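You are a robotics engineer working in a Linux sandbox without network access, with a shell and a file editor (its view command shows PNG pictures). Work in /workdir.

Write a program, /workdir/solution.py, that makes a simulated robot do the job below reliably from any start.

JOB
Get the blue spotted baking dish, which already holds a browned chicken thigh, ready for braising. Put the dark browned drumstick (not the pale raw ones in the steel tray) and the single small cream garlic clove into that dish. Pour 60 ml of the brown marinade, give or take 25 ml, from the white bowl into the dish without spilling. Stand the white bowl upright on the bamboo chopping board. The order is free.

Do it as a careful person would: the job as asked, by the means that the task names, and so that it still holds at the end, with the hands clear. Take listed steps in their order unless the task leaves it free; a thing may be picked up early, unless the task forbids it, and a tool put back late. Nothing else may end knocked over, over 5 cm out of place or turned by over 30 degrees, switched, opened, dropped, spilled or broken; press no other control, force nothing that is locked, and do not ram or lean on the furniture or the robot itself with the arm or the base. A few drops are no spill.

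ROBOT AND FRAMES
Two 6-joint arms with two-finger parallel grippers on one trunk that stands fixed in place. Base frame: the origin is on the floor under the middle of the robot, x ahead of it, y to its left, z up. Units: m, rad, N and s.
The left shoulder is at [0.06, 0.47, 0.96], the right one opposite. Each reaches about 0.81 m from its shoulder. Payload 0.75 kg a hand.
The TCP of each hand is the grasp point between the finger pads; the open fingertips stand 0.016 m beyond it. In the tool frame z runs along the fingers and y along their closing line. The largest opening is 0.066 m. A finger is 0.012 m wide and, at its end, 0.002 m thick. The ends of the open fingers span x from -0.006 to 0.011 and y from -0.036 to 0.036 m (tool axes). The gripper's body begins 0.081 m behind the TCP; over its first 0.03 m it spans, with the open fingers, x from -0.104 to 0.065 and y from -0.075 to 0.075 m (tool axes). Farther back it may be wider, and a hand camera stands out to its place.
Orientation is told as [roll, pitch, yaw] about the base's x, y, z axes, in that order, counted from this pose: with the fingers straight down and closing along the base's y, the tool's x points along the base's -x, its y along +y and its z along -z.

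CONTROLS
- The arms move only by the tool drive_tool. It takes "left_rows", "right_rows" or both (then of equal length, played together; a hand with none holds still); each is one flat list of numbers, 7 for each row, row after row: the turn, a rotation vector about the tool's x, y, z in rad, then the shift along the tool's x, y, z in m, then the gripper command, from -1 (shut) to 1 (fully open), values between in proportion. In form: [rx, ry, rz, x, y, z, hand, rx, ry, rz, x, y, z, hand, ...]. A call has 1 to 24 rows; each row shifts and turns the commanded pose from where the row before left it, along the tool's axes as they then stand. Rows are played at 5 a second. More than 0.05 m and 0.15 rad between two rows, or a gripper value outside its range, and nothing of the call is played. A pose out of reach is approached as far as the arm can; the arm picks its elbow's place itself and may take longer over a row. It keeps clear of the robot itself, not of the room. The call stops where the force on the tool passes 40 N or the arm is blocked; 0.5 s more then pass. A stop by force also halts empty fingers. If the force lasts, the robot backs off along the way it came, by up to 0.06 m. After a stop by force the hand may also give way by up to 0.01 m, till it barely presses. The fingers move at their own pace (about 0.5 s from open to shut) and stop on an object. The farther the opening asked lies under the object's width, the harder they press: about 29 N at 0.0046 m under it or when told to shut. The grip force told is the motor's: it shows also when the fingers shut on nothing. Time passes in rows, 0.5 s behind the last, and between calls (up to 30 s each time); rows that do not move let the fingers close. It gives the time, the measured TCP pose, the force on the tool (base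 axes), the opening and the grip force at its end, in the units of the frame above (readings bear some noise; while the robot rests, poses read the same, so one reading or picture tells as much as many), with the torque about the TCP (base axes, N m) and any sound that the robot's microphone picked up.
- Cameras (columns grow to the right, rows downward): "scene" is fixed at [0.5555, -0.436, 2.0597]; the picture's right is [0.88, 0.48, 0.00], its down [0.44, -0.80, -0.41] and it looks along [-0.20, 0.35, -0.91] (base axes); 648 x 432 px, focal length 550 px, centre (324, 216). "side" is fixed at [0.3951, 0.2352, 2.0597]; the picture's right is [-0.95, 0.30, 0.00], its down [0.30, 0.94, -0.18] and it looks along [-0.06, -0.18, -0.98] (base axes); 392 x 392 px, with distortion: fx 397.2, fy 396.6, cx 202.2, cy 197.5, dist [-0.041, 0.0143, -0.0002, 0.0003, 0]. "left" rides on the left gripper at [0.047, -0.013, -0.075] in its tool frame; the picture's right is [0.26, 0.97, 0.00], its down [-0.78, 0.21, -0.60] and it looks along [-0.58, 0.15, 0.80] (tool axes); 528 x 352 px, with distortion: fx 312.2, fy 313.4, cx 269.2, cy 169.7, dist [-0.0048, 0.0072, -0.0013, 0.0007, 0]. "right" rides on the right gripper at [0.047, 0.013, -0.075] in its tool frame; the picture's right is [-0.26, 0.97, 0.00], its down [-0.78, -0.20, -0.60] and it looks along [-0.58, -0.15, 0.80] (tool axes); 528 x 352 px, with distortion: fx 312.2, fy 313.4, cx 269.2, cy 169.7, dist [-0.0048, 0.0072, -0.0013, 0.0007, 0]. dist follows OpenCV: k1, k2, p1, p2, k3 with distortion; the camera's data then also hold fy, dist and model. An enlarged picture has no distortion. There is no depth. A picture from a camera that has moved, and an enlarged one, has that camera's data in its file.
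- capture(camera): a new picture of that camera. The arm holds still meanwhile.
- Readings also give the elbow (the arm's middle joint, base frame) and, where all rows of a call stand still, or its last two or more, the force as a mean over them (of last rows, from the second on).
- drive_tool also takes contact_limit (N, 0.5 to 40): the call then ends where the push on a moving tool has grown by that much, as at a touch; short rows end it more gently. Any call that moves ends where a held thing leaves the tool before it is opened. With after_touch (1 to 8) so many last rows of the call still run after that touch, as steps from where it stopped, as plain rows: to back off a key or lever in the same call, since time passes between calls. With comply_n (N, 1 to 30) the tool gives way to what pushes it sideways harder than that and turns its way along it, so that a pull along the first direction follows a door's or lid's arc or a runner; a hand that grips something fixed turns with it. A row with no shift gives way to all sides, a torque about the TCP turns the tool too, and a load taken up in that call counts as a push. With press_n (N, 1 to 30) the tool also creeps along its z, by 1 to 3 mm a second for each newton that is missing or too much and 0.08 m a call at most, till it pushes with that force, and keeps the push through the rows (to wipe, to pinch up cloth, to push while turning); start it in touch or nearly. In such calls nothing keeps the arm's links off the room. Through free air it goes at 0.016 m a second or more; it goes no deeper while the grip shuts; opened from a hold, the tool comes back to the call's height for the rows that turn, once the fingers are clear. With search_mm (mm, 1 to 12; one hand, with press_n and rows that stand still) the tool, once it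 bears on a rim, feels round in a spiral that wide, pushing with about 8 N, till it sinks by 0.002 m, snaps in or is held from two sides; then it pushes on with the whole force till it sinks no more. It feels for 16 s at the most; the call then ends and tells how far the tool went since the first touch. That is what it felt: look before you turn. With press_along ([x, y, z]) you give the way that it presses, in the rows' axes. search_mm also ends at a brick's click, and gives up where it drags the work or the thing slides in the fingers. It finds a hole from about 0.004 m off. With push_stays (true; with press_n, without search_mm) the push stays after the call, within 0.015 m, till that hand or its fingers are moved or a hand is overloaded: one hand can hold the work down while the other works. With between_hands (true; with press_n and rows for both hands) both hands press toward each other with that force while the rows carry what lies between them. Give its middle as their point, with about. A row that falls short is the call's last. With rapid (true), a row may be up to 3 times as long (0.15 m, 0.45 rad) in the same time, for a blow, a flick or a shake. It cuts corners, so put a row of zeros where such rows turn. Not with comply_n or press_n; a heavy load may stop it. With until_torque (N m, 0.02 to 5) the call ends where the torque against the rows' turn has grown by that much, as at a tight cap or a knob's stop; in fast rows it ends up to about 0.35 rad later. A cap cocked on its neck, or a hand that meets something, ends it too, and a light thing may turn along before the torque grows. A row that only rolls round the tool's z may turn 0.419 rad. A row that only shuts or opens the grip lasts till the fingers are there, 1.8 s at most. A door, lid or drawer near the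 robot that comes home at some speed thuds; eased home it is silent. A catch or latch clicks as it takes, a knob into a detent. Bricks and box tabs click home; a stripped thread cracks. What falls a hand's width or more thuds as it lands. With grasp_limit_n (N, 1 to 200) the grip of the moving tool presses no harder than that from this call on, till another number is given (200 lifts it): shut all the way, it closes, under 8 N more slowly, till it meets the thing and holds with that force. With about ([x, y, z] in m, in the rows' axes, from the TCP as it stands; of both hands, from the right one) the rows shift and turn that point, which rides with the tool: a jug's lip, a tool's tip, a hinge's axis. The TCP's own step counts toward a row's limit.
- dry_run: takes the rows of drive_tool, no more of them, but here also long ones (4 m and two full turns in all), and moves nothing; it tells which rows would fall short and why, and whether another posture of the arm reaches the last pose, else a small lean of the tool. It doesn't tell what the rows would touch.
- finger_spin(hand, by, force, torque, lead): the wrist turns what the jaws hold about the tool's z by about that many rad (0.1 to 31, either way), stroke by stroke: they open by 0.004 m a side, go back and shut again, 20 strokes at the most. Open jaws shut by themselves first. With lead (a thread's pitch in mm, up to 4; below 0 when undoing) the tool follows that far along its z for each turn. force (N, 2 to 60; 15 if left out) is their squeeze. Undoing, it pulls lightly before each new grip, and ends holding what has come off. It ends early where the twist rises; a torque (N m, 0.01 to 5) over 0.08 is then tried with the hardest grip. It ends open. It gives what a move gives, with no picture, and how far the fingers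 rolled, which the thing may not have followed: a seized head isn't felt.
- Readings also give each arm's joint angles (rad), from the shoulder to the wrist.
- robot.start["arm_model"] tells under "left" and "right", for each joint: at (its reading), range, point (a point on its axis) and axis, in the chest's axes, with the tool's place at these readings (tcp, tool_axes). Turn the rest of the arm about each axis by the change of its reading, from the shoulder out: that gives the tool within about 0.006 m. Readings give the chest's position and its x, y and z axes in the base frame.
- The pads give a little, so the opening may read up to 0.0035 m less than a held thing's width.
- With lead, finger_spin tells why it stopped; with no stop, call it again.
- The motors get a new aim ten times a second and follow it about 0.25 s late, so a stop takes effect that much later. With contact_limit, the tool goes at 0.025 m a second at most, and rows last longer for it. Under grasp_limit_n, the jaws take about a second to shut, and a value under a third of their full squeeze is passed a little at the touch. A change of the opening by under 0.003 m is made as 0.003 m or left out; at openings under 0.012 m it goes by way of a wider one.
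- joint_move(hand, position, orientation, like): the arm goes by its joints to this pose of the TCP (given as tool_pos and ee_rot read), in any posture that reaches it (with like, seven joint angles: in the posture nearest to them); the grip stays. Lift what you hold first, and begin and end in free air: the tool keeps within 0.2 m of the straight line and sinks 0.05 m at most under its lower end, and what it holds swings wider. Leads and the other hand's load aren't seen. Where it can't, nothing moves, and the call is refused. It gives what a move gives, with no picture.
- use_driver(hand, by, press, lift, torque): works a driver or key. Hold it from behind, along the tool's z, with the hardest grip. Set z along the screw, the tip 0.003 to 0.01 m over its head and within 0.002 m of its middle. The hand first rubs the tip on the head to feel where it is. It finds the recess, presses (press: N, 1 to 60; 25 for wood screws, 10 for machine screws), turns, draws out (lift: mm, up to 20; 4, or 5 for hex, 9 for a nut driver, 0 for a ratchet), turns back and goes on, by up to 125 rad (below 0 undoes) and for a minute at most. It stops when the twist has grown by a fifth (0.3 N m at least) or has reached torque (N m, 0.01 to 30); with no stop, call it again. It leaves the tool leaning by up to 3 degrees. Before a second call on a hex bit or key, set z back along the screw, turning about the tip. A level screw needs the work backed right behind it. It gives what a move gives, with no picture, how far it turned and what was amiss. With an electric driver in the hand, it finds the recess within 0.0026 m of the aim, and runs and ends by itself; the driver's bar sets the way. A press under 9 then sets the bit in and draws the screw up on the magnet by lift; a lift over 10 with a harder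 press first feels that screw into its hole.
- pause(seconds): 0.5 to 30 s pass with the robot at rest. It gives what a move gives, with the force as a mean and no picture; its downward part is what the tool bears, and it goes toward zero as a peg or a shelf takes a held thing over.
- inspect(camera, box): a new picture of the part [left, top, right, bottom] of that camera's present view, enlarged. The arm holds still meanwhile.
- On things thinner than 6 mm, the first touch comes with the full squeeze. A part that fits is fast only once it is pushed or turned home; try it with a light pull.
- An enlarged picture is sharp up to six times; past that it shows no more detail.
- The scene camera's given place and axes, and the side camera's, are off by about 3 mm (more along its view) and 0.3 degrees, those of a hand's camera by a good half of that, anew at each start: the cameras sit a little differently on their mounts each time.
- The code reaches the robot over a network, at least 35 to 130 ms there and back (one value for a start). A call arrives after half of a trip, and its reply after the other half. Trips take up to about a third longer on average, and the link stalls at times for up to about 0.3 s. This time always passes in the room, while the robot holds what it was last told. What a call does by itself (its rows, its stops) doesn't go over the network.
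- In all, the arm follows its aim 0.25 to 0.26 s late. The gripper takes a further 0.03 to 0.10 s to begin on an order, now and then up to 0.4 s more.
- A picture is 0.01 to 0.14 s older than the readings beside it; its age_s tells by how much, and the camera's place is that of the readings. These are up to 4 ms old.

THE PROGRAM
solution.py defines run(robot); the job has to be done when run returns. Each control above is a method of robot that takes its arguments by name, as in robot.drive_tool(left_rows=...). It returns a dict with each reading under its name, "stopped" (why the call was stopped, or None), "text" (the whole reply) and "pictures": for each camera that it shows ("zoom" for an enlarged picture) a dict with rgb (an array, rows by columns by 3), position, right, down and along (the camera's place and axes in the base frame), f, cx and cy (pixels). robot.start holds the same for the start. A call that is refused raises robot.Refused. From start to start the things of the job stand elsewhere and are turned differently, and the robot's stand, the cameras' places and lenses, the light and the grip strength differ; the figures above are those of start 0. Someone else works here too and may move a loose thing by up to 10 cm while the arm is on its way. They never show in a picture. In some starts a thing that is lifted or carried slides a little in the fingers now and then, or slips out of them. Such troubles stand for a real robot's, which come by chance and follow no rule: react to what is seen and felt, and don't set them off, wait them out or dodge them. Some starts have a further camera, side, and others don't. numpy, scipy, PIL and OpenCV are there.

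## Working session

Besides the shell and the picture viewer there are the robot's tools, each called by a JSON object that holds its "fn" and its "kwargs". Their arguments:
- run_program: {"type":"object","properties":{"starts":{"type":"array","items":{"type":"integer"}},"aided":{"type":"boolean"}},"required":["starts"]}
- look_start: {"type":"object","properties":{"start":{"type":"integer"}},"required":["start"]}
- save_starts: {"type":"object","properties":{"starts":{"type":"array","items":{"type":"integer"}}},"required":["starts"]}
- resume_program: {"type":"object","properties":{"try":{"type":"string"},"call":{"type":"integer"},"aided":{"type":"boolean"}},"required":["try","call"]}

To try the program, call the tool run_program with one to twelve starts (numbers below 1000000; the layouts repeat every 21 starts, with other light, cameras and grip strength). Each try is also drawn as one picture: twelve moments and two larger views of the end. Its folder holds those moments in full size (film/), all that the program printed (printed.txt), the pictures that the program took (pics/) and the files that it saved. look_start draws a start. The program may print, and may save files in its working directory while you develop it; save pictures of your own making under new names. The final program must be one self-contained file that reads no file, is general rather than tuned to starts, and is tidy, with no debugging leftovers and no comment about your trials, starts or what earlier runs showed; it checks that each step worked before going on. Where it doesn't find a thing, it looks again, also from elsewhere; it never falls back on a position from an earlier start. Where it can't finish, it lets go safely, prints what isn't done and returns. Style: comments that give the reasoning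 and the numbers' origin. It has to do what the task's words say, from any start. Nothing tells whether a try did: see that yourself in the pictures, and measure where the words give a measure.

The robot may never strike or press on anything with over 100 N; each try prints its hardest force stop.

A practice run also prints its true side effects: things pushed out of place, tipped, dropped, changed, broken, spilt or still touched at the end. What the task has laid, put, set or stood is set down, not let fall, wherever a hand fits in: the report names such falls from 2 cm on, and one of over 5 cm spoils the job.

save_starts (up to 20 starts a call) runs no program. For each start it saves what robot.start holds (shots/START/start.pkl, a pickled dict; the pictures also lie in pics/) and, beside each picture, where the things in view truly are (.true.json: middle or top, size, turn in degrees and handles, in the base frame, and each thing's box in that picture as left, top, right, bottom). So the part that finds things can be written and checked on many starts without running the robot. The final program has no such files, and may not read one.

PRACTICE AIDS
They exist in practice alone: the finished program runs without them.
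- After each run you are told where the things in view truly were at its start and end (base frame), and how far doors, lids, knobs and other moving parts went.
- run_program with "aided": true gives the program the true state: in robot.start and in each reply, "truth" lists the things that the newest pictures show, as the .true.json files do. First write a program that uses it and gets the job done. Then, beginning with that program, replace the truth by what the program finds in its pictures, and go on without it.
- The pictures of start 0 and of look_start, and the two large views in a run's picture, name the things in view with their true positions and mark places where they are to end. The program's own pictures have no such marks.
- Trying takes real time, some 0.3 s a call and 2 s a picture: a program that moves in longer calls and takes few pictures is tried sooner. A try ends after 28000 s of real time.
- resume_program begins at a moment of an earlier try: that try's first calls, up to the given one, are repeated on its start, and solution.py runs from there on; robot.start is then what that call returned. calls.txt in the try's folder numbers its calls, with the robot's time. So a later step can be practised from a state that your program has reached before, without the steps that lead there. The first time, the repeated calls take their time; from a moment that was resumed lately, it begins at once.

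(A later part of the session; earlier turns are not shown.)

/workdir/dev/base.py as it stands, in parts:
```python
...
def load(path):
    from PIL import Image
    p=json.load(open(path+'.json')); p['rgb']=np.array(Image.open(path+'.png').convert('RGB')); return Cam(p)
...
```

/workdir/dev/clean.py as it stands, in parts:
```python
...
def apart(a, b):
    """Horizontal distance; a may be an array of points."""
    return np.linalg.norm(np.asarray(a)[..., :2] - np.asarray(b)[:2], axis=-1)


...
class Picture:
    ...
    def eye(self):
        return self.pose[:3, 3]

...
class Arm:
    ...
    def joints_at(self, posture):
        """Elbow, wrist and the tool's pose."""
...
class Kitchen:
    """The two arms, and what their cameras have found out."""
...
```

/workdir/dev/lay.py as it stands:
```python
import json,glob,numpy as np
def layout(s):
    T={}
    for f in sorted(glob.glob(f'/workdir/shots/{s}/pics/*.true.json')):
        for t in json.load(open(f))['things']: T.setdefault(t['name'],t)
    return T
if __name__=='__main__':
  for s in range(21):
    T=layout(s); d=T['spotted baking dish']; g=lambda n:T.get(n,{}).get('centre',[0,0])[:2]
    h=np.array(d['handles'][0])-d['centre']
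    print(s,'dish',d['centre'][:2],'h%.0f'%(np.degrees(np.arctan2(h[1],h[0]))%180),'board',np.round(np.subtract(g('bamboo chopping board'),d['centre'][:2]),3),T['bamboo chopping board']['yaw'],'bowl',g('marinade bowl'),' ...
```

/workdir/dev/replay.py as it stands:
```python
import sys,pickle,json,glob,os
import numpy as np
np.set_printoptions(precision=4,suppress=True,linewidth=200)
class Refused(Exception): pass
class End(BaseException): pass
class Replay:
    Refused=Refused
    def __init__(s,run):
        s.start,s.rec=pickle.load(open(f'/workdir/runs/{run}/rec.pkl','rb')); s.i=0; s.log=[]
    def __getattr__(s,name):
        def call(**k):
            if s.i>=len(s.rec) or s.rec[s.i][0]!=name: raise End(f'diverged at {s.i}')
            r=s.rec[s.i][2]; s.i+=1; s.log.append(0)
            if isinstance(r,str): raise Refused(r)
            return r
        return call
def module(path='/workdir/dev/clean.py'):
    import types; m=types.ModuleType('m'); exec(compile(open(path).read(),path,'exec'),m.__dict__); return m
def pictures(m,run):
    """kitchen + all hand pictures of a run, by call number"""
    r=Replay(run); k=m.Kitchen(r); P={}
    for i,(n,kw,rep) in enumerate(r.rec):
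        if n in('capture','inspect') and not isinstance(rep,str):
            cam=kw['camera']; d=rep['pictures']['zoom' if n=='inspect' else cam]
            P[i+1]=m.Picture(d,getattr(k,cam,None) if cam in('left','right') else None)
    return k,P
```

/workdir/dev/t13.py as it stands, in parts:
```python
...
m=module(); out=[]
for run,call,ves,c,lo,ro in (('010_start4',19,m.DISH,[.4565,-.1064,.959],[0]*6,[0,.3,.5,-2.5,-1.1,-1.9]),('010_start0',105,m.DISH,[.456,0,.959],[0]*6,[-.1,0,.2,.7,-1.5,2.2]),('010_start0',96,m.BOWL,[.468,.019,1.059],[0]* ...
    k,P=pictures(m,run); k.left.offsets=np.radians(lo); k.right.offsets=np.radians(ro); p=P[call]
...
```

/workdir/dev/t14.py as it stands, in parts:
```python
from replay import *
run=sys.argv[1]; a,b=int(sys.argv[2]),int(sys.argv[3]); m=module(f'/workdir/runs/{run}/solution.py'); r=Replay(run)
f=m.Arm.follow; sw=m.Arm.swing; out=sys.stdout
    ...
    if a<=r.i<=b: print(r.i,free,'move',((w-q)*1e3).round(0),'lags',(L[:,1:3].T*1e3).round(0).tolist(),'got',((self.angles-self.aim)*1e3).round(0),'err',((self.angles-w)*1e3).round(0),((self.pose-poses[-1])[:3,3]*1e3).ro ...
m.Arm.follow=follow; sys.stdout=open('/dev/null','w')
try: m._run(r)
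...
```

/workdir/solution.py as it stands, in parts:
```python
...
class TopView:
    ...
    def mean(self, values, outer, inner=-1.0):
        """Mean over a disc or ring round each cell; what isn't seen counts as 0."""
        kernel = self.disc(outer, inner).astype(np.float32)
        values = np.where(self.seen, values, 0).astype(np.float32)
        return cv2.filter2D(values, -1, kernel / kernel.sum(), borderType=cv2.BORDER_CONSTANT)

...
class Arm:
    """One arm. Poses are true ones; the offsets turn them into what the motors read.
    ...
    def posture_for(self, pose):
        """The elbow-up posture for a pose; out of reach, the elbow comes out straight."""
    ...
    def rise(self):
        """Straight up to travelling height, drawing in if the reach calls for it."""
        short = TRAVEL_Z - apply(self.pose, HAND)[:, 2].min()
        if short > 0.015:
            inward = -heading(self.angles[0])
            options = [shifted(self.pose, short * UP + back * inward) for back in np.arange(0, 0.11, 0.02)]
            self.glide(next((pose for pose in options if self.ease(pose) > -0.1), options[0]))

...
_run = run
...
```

```bash
cd /workdir/dev; python3 - <<'E'
from lay import *
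for s in range(21):
    T=layout(s); 
    if s+21<40:
        for k,v in layout(s+21).items(): T.setdefault(k,v)
    d=T.get('spotted baking dish'); g=lambda n:T.get(n,{}).get('centre',[0,0])[:2]
    if not d: print(s,'no dish'); continue
    h=np.array(d['handles'][0])-d['centre']
    print(s,'dish',d['centre'][:2],'h%.0f'%(np.degrees(np.arctan2(h[1],h[0]))%180),'board',np.round(np.subtract(g('bamboo chopping board'),d['centre'][:2]),3),T.get('bamboo chopping board',{}).get('yaw'),'bowl',g('marinade bowl'),'drum',g('browned chicken drumstick'),T.get('browned chicken drumstick',{}).get('yaw'),'garlic',g('garlic clove'),'thigh',np.round(np.subtract(g('browned chicken thigh'),d['centre'][:2]),3))
E
```

```text
0 dish [0.45, 0.0] h76 board [ 0.065 -0.032] -92.0 bowl [0.407, 0.343] drum [0.58, -0.191] -90.0 garlic [0.42, -0.2] thigh [-0.016  0.039]
1 dish [0.45, 0.0] h76 board [ 0.065 -0.032] -92.0 bowl [0.446, 0.365] drum [0.58, -0.191] -90.0 garlic [0.42, -0.2] thigh [-0.016  0.039]
2 dish [0.4, 0.0] h76 board [ 0.065 -0.032] -92.0 bowl [0.392, 0.309] drum [0.53, -0.191] -90.0 garlic [0.37, -0.2] thigh [-0.016  0.039]
3 dish [0.45, -0.05] h76 board [ 0.065 -0.032] -92.0 bowl [0.5, 0.363] drum [0.58, -0.241] -90.0 garlic [0.42, -0.25] thigh [-0.016  0.039]
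4 dish [0.45, -0.1] h76 board [ 0.065 -0.032] -92.0 bowl [0.492, 0.265] drum [0.58, -0.291] -90.0 garlic [0.42, -0.3] thigh [-0.016  0.039]
5 dish [0.4, 0.0] h76 board [ 0.065 -0.032] -92.0 bowl [0.366, 0.344] drum [0.53, -0.191] -90.0 garlic [0.37, -0.2] thigh [-0.016  0.039]
6 dish [0.4, -0.1] h76 board [ 0.065 -0.032] -92.0 bowl [0.455, 0.277] drum [0.53, -0.291] -90.0 garlic [0.37, -0.3] thigh [-0.016  0.039]
7 dish [0.4, 0.0] h76 board [ 0.065 -0.032] -92.0 bowl [0.445, 0.349] drum [0.53, -0.191] -90.0 garlic [0.37, -0.2] thigh [-0.016  0.039]
8 dish [0.4, -0.1] h76 board [ 0.065 -0.032] -92.0 bowl [0.373, 0.33] drum [0.53, -0.291] -90.0 garlic [0.37, -0.3] thigh [-0.016  0.039]
9 dish [0.4, 0.0] h76 board [ 0.065 -0.031] -92.0 bowl [0.458, 0.39] drum [0.53, -0.191] -90.0 garlic [0.37, -0.2] thigh [-0.016  0.04 ]
10 dish [0.4, -0.1] h76 board [ 0.065 -0.031] -92.0 bowl [0.419, 0.292] drum [0.53, -0.291] -90.0 garlic [0.37, -0.3] thigh [-0.016  0.04 ]
11 dish [0.45, -0.05] h76 board [ 0.065 -0.032] -92.0 bowl [0.404, 0.346] drum [0.58, -0.241] -90.0 garlic [0.42, -0.25] thigh [-0.016  0.039]
12 dish [0.45, -0.05] h76 board [ 0.065 -0.032] -92.0 bowl [0.456, 0.375] drum [0.58, -0.241] -90.0 garlic [0.42, -0.25] thigh [-0.016  0.039]
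13 dish [0.4, -0.1] h76 board [ 0.065 -0.032] -92.0 bowl [0.373, 0.232] drum [0.53, -0.291] -90.0 garlic [0.37, -0.3] thigh [-0.016  0.039]
14 dish [0.45, -0.05] h76 board [ 0.065 -0.032] -92.0 bowl [0.486, 0.337] drum [0.58, -0.241] -90.0 garlic [0.42, -0.25] thigh [-0.016  0.039]
15 dish [0.45, 0.0] h76 board [ 0.065 -0.031] -92.0 bowl [0.414, 0.412] drum [0.58, -0.191] -90.0 garlic [0.42, -0.2] thigh [-0.016  0.04 ]
16 dish [0.45, -0.05] h76 board [ 0.065 -0.032] -92.0 bowl [0.445, 0.303] drum [0.58, -0.241] -90.0 garlic [0.42, -0.25] thigh [-0.016  0.039]
17 dish [0.45, -0.05] h76 board [ 0.065 -0.031] -92.0 bowl [0.402, 0.325] drum [0.58, -0.241] -90.0 garlic [0.42, -0.25] thigh [-0.016  0.04 ]
18 dish [0.4, -0.05] h76 board [ 0.065 -0.031] -92.0 bowl [0.393, 0.362] drum [0.53, -0.241] -90.0 garlic [0.37, -0.25] thigh [-0.016  0.04 ]
19 dish [0.4, -0.05] h76 board [ 0.065 -0.031] -92.0 bowl [0.427, 0.307] drum [0.53, -0.241] -90.0 garlic [0.37, -0.25] thigh [-0.016  0.04 ]
20 dish [0.4, 0.0] h76 board [ 0.065 -0.032] -92.0 bowl [0.354, 0.308] drum [0.53, -0.191] -90.0 garlic [0.37, -0.2] thigh [-0.016  0.039]
```

```bash
cd /workdir/dev; cat > t15.py <<'E'
from replay import *
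out=sys.stdout; D={}
for run in ['010_start0','010_start4','011_start0','011_start10','011_start8','013_start4','014_start18','015_start10','015_start8']:
    m=module(f'/workdir/runs/{run}/solution.py'); r=Replay(run); f=m.Arm.follow; sw=m.Arm.swing; E=D[run]=[]
    def follow(self,poses,free=True):
        q=self.angles; f(self,poses,free); W=np.array([self.posture_for(p)-self.offsets for p in poses])
        E.append((self.side,'f',free,q,W,self.aim.copy(),self.angles,self.command))
    def swing(self,pose):
        self.rise(); q=self.angles; sw(self,pose); E.append((self.side,'s',True,q,np.array([self.posture_for(pose)-self.offsets]),self.aim.copy(),self.angles,self.command))
    m.Arm.follow=follow; m.Arm.swing=swing; sys.stdout=open('/dev/null','w')
    try: m._run(r)
    except BaseException as e: print(run,len(E),repr(e)[:60],file=out)
pickle.dump(D,open('lag.pkl','wb'))
E
python3 t15.py; cat > t16.py <<'E'
import pickle,numpy as np
np.set_printoptions(precision=1,suppress=True,linewidth=200)
D=pickle.load(open('lag.pkl','rb'))
def legs(q,W):
    far=q.copy(); ways=np.zeros(6); turnp=q.copy(); rev=np.zeros(6,bool)
    for w in W:
        mv=np.abs(w-far)>.002; nw=np.where(mv,np.sign(w-far),ways); ch=(nw!=ways); turnp=np.where(ch,far,turnp); rev|=ch&(ways!=0); ways=nw; far=np.where(mv,w,far)
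    return ways,turnp,rev
for rule in('old','new','new-noswing','new-blend','simple'):
  errs=[[] for _ in range(6)]
  for run,E in D.items():
    L={s:np.array([[-0.003, 0.005, -0.004, -0.005, -0.005, -0.005],[0.003, 0.035, 0.015, 0.005, 0.005, 0.005]]) for s in('left','right')}
    for side,kind,free,q,W,aim,ang,cmd in E:
        l=L[side]; ways,tp,rev=legs(q,W); seen=ang-aim; real=ways*(ang-tp)
        if kind=='f' and free:
            for j in range(6):
                if not rev[j] and real[j]>.008: errs[j].append(seen[j]-l[int(ways[j]<0),j])
        if not free: continue
        if kind=='s': ways=ways*(np.abs(W[-1]-q)>.1)
        if rule=='old': sure=ways!=0
        elif rule=='simple': sure=(ways!=0)&(ways*(ang-q)>.004)
        else: sure=(ways!=0)&(real>np.where(rev,.03,.004))
        if rule=='new-noswing' and kind=='s': continue
        g=.6 if rule=='new-blend' and kind=='s' else 1
        for k,mv in enumerate((ways>0,ways<0)): l[k,mv&sure]+=g*(seen-l[k])[mv&sure]
        if rule!='old': l[0]=np.minimum(l[0],seen); l[1]=np.maximum(l[1],seen)
  print(rule,'rms',np.array([np.sqrt(np.mean(np.square(e))) for e in errs])*1e3,'p95',np.array([np.percentile(np.abs(e),95) for e in errs])*1e3,len(errs[1]))
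E
python3 t16.py
```

```text
010_start0 54 Trouble('the dish is out of reach for pouring')
010_start4 20 Trouble('the drumstick is out of reach')
011_start0 12 TypeError("'int' object is not subscriptable")
011_start10 15 TypeError("'int' object is not subscriptable")
011_start8 15 TypeError("'int' object is not subscriptable")
014_start18 13 TypeError('cannot unpack non-iterable int object')
015_start10 14 TypeError('cannot unpack non-iterable int object')
015_start8 13 TypeError('cannot unpack non-iterable int object')
old rms [3.8 7.7 5.9 6.9 5.5 6.9] p95 [ 7.6 16.  11.7 13.8  9.2 15.8] 60
new rms [3.8 7.  5.9 6.8 5.1 6.9] p95 [ 7.6 16.  11.7 13.8  9.2 15.8] 60
new-noswing rms [3.6 7.1 5.7 6.4 5.  6.6] p95 [ 7.6 14.7 10.5 14.7  8.2 13.8] 60
new-blend rms [3.8 6.9 5.9 6.8 5.  6.9] p95 [ 7.6 15.8 11.5 13.8  8.8 15.8] 60
simple rms [3.8 7.  5.9 6.8 5.  6.9] p95 [ 7.6 16.  11.7 13.8  9.2 15.8] 60
```

```bash
cd /workdir/dev; sed -i 's/s.log.append(0)/s.log.append(s.rec[s.i-1])/' replay.py; python3 t15.py; cat > t17.py <<'E'
from replay import *
exec(open('t16.py').read().split('for rule')[0])
m=module(); r=Replay('010_start0'); k=m.Kitchen(r)
import matplotlib; matplotlib.use('Agg'); import matplotlib.pyplot as plt
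fig,ax=plt.subplots(2,3,figsize=(15,9)); ax=ax.ravel()
for ci,(run,E) in enumerate(D.items()):
    for side,kind,free,q,W,aim,ang,cmd in E:
        if not free or cmd==-1: continue
        A=getattr(k,side); ways,tp,rev=legs(q,W); seen=ang-aim; real=ways*(ang-tp)
        # gravity lever: hand mass 0.08 behind the tcp
        def U(p):
            e,w,T=A.joints_at(p); return 1.0*(T[:3,3]-.11*T[:3,2])[2]+.6*w[2]+.6*e[2]
        g=np.array([-(U(ang+1e-4*np.eye(6)[j])-U(ang))/1e-4 for j in range(6)])
        for j in range(6):
            if not rev[j] and real[j]>.008: ax[j].plot(g[j] if j not in(0,5) else real[j],seen[j]*1e3,('^' if ways[j]>0 else 'v'),color='C%d'%ci,mfc='none' if kind=='s' else None)
plt.tight_layout(); plt.savefig('v.png',dpi=70)
E
python3 t17.py
```

```text
010_start0 54 Trouble('the dish is out of reach for pouring')
010_start4 20 Trouble('the drumstick is out of reach')
011_start8 17 Trouble('the left arm was stopped: stopped in row 6 (left ha
014_start18 63 Trouble('the right arm was stopped: stopped in row 3 (right Traceback (most recent call last):
  File "/workdir/dev/t17.py", line 4, in <module>
    import matplotlib; matplotlib.use('Agg'); import matplotlib.pyplot as plt
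    ^^^^^^^^^^^^^^^^^
ModuleNotFoundError: No module named 'matplotlib'
```

```bash
cd /workdir/dev; cat > t17.py <<'E'
from replay import *
exec(open('t16.py').read().split('for rule')[0])
np.set_printoptions(precision=1)
m=module(); r=Replay('010_start0'); k=m.Kitchen(r)
R=[[] for _ in range(6)]
for ci,(run,E) in enumerate(D.items()):
    for side,kind,free,q,W,aim,ang,cmd in E:
        if not free or cmd==-1: continue
        A=getattr(k,side); ways,tp,rev=legs(q,W); seen=ang-aim; real=ways*(ang-tp)
        def U(p):
            e,w,T=A.joints_at(p); return 1.0*(T[:3,3]-.11*T[:3,2])[2]+.6*w[2]+.6*e[2]
        g=np.array([-(U(ang+1e-4*np.eye(6)[j])-U(ang))/1e-4 for j in range(6)])
        for j in range(6):
            if not rev[j] and real[j]>.008: R[j].append((ci*2+(side=='left'),g[j],ways[j],seen[j]*1e3,kind=='s',real[j]))
for j in range(6):
    a=np.array(R[j],float); y=a[:,3]
    def fit(X):
        c=np.linalg.lstsq(X,y,rcond=None)[0]; return c,np.std(y-X@c)
    g,w,s=a[:,1],a[:,2],a[:,4]
    print(j,len(a),'const',fit(np.c_[1+0*g,w]),'grav',fit(np.c_[1+0*g,w,g,w*np.abs(g)]),'+swing',fit(np.c_[1+0*g,w,g,w*np.abs(g),w*s]))
    O=(a[:,:1]==np.unique(a[:,0]))*1.
    print('    per arm',fit(np.c_[g,w*np.abs(g),w*s,O*w[:,None]])[1],fit(np.c_[g,w*np.abs(g),w*s,O*w[:,None],O])[1])
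E
python3 t17.py
```

```text
0 196 const (array([-0. , -2.8]), np.float64(1.62373031656135)) grav (array([-3.8e-02, -2.7e+00,  1.3e+11, -1.3e+11]), np.float64(1.6217867213992396)) +swing (array([-6.4e-02, -2.0e+00,  9.1e+10, -9.1e+10, -1.1e+00]), np.float64(1.55386902509275))
    per arm 1.46034102473289 1.3782366222469757
1 256 const (array([ 19.4, -16.8]), np.float64(5.948811251534708)) grav (array([ -0.4,  -9.8,  28.1, -10.2]), np.float64(2.6708976583350936)) +swing (array([ -0.2,  -9.8,  27.7, -10.4,   0.2]), np.float64(2.66910347508886))
    per arm 2.4638109783763937 2.4286904161471274
2 305 const (array([ 6.3, -7.7]), np.float64(4.242918307150221)) grav (array([-0.6, -9.1, 14.1,  2.9]), np.float64(4.223205683288978)) +swing (array([ 0.5, -8.4, 11.9,  0.7,  0.9]), np.float64(4.2003633668186735))
    per arm 4.012053285226194 3.914746093117536
3 257 const (array([ 0.8, -4.3]), np.float64(4.6092767485860815)) grav (array([ -0.3,  -2.2,  84.7, -36.4]), np.float64(3.3246657840813305)) +swing (array([ -0.1,  -1.2,  72.4, -39. ,  -1.9]), np.float64(3.216850783931946))
    per arm 3.0789794459233084 2.9885423015452406
4 296 const (array([ 1.3, -4.6]), np.float64(4.02947226873999)) grav (array([ 0.5, -4.5, 40.5,  1.7]), np.float64(3.9504343513587266)) +swing (array([ 0.5, -4.5, 39.5,  3.2, -0.2]), np.float64(3.9497211295417194))
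    per arm 3.844821662254256 3.72968964937766
5 275 const (array([ 0. , -3.8]), np.float64(3.956407011885414)) grav (array([ 2.8e-03, -3.9e+00, -4.3e+11, -2.5e+10]), np.float64(3.942843782566741)) +swing (array([-6.2e-02, -2.5e+00, -3.6e+11, -2.5e+11, -2.4e+00]), np.float64(3.7602410231978385))
    per arm 3.6500871279782423 3.5652926122056443
```

```bash
cd /workdir/dev; cat > t18.py <<'E'
from replay import *
exec(open('t16.py').read().split('for rule')[0])
np.set_printoptions(precision=1)
m=module(); r=Replay('010_start0'); k=m.Kitchen(r)
X=[];Y=[]
for run,E in D.items():
    for side,kind,free,q,W,aim,ang,cmd in E:
        A=getattr(k,side); ways,tp,rev=legs(q,W); seen=ang-aim; real=ways*(ang-tp)
        if free and not rev[1] and real[1]>.008:
            rr=m.apart(A.joints_at(ang)[1],A.shoulder); X.append([1,rr,ways[1],rr*ways[1],(cmd==-1)*(side=='left'),(cmd==-1)*(side=='right')]); Y.append(seen[1]*1e3)
X=np.array(X);Y=np.array(Y); c=np.linalg.lstsq(X,Y,rcond=None)[0]; print(c,np.std(Y-X@c))
def model(A,p,ways):
    rr=m.apart(A.joints_at(p)[1],A.shoulder)
    return (np.array([0,c[0]+c[1]*rr,6.3,0,1.3,0])-ways*np.array([2.7,-c[2]-c[3]*rr,7.7,4.3,4.6,3.8]))/1e3
for tau in(1e-9,.01,.03,.1,.3,100):
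  errs=[[[] for _ in range(6)] for _ in range(3)]
  for run,E in D.items():
    L={s:np.zeros((2,6)) for s in('left','right')}
    for side,kind,free,q,W,aim,ang,cmd in E:
        A=getattr(k,side); l=L[side]; ways,tp,rev=legs(q,W); seen=ang-aim-model(A,ang,ways); real=ways*(ang-tp)
        l*=np.exp(-np.abs(W[-1]-q)/tau)
        if not free: continue
        if kind=='f':
            for j in range(6):
                if not rev[j] and real[j]>.002: errs[int(real[j]>.015)+int(real[j]>.08)][j].append(seen[j]-l[int(ways[j]<0),j])
        sure=(ways*(ang-q)>.002)|(ways*(W[-1]-ang)>0)
        for kk,mv in enumerate((ways>0,ways<0)): l[kk,mv&sure]=seen[mv&sure]
  print(tau,*[np.array([np.sqrt(np.mean(np.square(e))) for e in ee])*1e3 for ee in errs],[len(e[1]) for e in errs])
E
python3 t18.py
```

```text
[ -3.7  59.3 -10.9 -18.    9.    1.6] 3.4825851014398865
1e-09 [2.1 5.1 4.2 7.7 3.7 5.4] [ 2.8  7.1  4.9 11.   5.2  7.9] [ 4.   7.   6.4 11.   4.7 11.1] [67, 119, 158]
0.01 [2.1 4.7 3.9 6.7 3.8 5. ] [ 2.8  7.1  4.8 10.9  5.3  7.9] [ 4.   7.   6.4 11.   4.7 11.1] [67, 119, 158]
0.03 [2.2 4.5 3.9 6.1 3.9 5. ] [2.9 6.8 4.8 9.9 5.6 7.7] [ 4.   6.9  6.4 10.9  4.7 11.1] [67, 119, 158]
0.1 [2.3 4.4 3.8 5.  4.  5. ] [3.2 6.1 4.9 8.  6.1 7.3] [ 4.   6.3  6.3  9.7  4.6 10.5] [67, 119, 158]
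0.3 [2.5 5.1 3.7 4.  4.  4.7] [3.5 5.8 5.4 7.2 6.9 7. ] [4.1 5.6 6.1 7.8 4.8 9.1] [67, 119, 158]
100 [2.7 7.  4.2 3.8 4.3 4.5] [3.8 5.8 6.6 7.6 8.4 7.7] [4.7 6.7 7.1 8.  6.  8.9] [67, 119, 158]
```

```bash
cd /workdir/dev; sed -i "s/if kind=='f':/if kind=='f' and cmd!=-1:/; s/if free and not rev\[1\]/if cmd!=-1 and free and not rev[1]/" t18.py; python3 t18.py; cat >> t18.py <<'E'
for run in ('011_start0','015_start10'):
  for side,kind,free,q,W,aim,ang,cmd in D[run][8:40]:
    A=getattr(k,side); ways,tp,rev=legs(q,W); print(side[0],kind,int(free),cmd==-1,((W[-1]-q)*1e3).round(0),ways*(1+rev),((ang-aim)*1e3).round(0),((ang-W[-1])*1e3).round(0))
E
python3 t18.py | tail -64 | cut -c1-190 | head -34
```

```text
[ -3.9  60.1  -8.  -22.8   0.    0. ] 2.7761914831715746
1e-09 [2.  2.7 3.4 4.  3.1 3.4] [2.  3.7 3.8 4.7 3.7 4.4] [nan 2.9 5.4 5.1 4.2 5.1] [44, 51, 52]
0.01 [2.  2.7 3.2 3.6 3.5 3.5] [2.  3.7 3.7 5.  3.6 4.9] [nan 2.9 5.4 5.1 4.2 5.1] [44, 51, 52]
0.03 [2.1 2.9 3.4 3.6 3.8 3.7] [2.  3.8 3.9 5.1 4.3 5.2] [nan 2.9 5.4 5.1 4.2 5.1] [44, 51, 52]
0.1 [2.2 3.6 3.6 3.6 4.  4. ] [2.1 4.  4.4 4.9 5.1 5.3] [nan 3.  5.4 4.7 4.1 5. ] [44, 51, 52]
0.3 [2.3 5.3 3.5 3.6 4.  4.2] [2.2 4.3 5.2 5.3 5.6 5.5] [nan 3.9 5.3 4.5 4.2 5.2] [44, 51, 52]
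100 [2.4 7.4 4.2 4.  4.4 4.1] [2.4 4.9 6.7 7.1 5.8 6.5] [nan 7.3 6.5 8.2 5.2 9. ] [44, 51, 52]
l s 1 False [ 702. -287.  453. -469. -892. 1267.] [ 1. -1.  1. -1. -1.  1.] [-5. 28. -2.  9.  8. -6.] [-5.  3.  2.  5.  3. -3.]
r s 1 False [  944.   647.  -389.  1316. -1033.   912.] [ 1.  1. -1.  1. -1.  1.] [ -2.   3.  16. -12.   5.  -4.] [  2.  -4.  10.  -9. -14.   1.]
l f 1 False [   6.   56.  265. -125. -267.  224.] [ 1.  1.  1. -1. -1.  1.] [-0. -0.  1.  6.  9.  1.] [ 4.  0.  3. -4.  1.  7.]
l f 1 False [ -51.  118.   64. -111. -168.  123.] [-1.  1.  1. -1. -1.  1.] [ 4. -0. -0. -3.  6.  7.] [ 2.  0. -1. -8. -4.  6.]
l f 1 True [ -10. -110.   33.   48.  -21.  -27.] [-1. -1.  1.  1. -1. -1.] [ 4. 39.  3.  7.  6. 17.] [-0. 11.  4.  9.  1. 14.]
l f 1 True [ 16.   5. -26. -15.  49. -29.] [ 1.  1. -1. -1.  1. -1.] [-2.  4. 17. 19. -1. 11.] [-2.  5.  4. 21.  4. -6.]
l f 1 True [   2.  -73. -133.  102.  150. -169.] [ 0. -1. -1.  1.  1. -1.] [-2. 40. 16. 10.  3. 16.] [-0.  0. -1.  4.  4.  5.]
l f 1 True [-208.   15.  -12.  101. -108. -241.] [-1.  1. -1.  1. -1. -1.] [-4.  4. 22. 14.  4.  9.] [-7. -1.  6.  3. -2. -7.]
l f 1 True [ 223.   -4.   -2. -110.  116.  246.] [ 1.  2. -2. -1.  1.  1.] [ 1.  7. 22. 10.  0. 21.] [ 3.  3.  0. -9. -3. 14.]
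l f 1 True [ -16.  158. -169.   18.    2.  -33.] [-1.  1. -1.  1.  2. -1.] [ 3.  3. 28.  5. -1. 21.] [ 7. -4.  6. -8. -1. 12.]
l f 1 True [   6. -158.  163.   -0.    3.    7.] [ 1. -1.  1.  0.  1.  1.] [-4. 38.  6. 10. -3.  9.] [ -5.  -2.   3.   5.  -3. -12.]
l f 1 True [ -65. -118.  117.   27. -271.  112.] [-1. -1.  1.  1. -1.  1.] [-2. 35.  4. 15.  8.  7.] [-6. -3. -2.  9.  4. -2.]
l f 1 True [  76.  123. -123.  -49.  282. -104.] [ 1.  1. -1. -1.  1. -1.] [-2.  2. 25. 15. -5. 19.] [ 1. -1. -3.  5. -2. -2.]
l f 1 True [  -1.   91.  154. -146. -181.  212.] [ 0.  1.  1. -1. -1.  1.] [ 3.  4. -1. 15. 11. 10.] [ 4.  2. -5. -0.  4.  3.]
l f 1 True [-7. -9.  9. -3. -4. -5.] [-1. -1.  1. -1. -1. -1.] [ 2. 38.  3. 16.  6. 16.] [ 5.  3.  3.  1. -5. -4.]
l f 0 True [ -5.  32.  32. -64. -44.  85.] [-1.  1.  1. -1. -1.  1.] [ 4. -4.  1. 12. 10.  6.] [ 2. -8. -2. -4.  3. -3.]
l f 1 False [  50. -123.  -69.  133.  169. -151.] [ 1. -1. -1.  1.  1. -1.] [-4. 23. 17.  0. -3. -2.] [ -1. -15.  -9. -14.   2. -17.]
l f 1 False [   0.  -57. -262.  137.  253. -237.] [ 0. -1. -1.  1.  1. -1.] [ 1. 22. 19.  1. -3.  1.] [ 5. -1.  3.  1. -0.  2.]
l s 1 False [  21.   26.   30. -133.  -69.  203.] [ 1.  1.  1. -1. -1.  1.] [ -3.  -1.  -5.  17.   8. -15.] [  0.  -5.  -8.   1.  11. -25.]
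l f 1 False [   5.   81.  264. -193. -234.  336.] [ 1.  1.  1. -1. -1.  1.] [ 1.  3. -6. 12. 10. -5.] [ 4. -1. -9. -5.  4. 10.]
l f 1 False [ -4.   1.   9.   5.  -4. -10.] [-1.  0.  1.  1. -1. -1.] [ 0.  1. -3.  9.  5. -6.] [-2. -2.  3.  8. -5. -6.]
l f 1 False [ -58.  138.   46. -183. -139.  200.] [-1.  1.  1. -1. -1.  1.] [  3.  -3.  -0.  11.   7. -10.] [ 3. -6.  3. -1.  2. -5.]
l f 1 True [  -2. -109.   15.  103.   -1.  -82.] [ 0. -1.  1.  1.  0. -1.] [ 0. 39.  3. 12. -1. 16.] [-1. 16.  3.  3. -4. 22.]
l f 1 True [  8.  -4. -30.  33.  49. -85.] [ 1. -1. -1.  1.  1. -1.] [ 1. 40. 17.  9. -1. 24.] [ 0.  1. -2. -3.  2.  8.]
l f 1 True [  -0.  -76. -124.  168.  127. -233.] [ 0. -1. -1.  1.  1. -1.] [ 0. 37. 20.  8. -6. 21.] [-0. -3.  2. -0. -5. -2.]
l f 1 True [-213.   11.   -5.  100. -138. -215.] [-1.  1. -2.  1. -1. -1.] [ 6.  3. 20.  5.  9. 26.] [ 3.  6. -0. -3.  2.  5.]
l f 1 True [ 219.   -4.   -2. -100.  143.  223.] [ 1.  2. -2. -1.  1.  1.] [ -9.   6.  19.  20. -11.   7.] [-10.   3.  -1.   9.  -6.  17.]
l f 1 True [  -9.  158. -165.    1.   -4.  -39.] [-1.  1. -1.  0. -1. -1.] [-0.  9. 15. 16.  6. 18.] [-6.  3. -4. -5. -4. -8.]
l f 1 True [  25. -164.  171.   -5.   13.   30.] [ 1. -1.  1. -1.  1.  1.] [ 2. 42. -2. 14.  4. 14.] [11.  6. -4. -7. 15.  7.]
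l f 1 True [ -26. -104.   98. -127. -163.  207.] [-1. -1.  1. -1. -1.  1.] [-3. 36.  2. 28.  4. -2.] [ -3.  -6.   3.  15.  -2. -15.]
l f 1 True [  41.  124. -139.  110.  248. -258.] [ 1.  1. -1.  1.  1. -1.] [-1.  5. 19. 13. -3. 22.] [-3. -4.  4.  7. -6.  4.]
l f 1 True [   4.   97.  141. -165. -147.  240.] [ 1.  1.  1. -1. -1.  1.] [-2.  3.  1. 24.  4.  5.] [-1. -2. -1. -4.  0.  7.]
r s 1 False [-444.  192.  -75.   14.   27. -153.] [-1.  1. -1.  1.  1. -1.] [  3.   5.  10. -10.   2.   4.] [-0.  1. 14. -1. 12. -3.]
r s 1 False [ 165.   79. -242. -635.  108. 1073.] [ 1.  1. -1. -1.  1.  1.] [-4.  5. 14.  5. -0. -8.] [-2.  0.  1.  6. 10. -2.]
numpy/_core/fromnumeric.py:3860: RuntimeWarning: Mean of empty slice.
  return _methods._mean(a, axis=axis, dtype=dtype,
numpy/_core/_methods.py:144: RuntimeWarning: invalid value encountered in scalar divide
  ret = ret.dtype.type(ret / rcount)
numpy/_core/fromnumeric.py:3860: RuntimeWarning: Mean of empty slice.
  return _methods._mean(a, axis=axis, dtype=dtype,
numpy/_core/_methods.py:144: RuntimeWarning: invalid value encountered in scalar divide
  ret = ret.dtype.type(ret / rcount)
```

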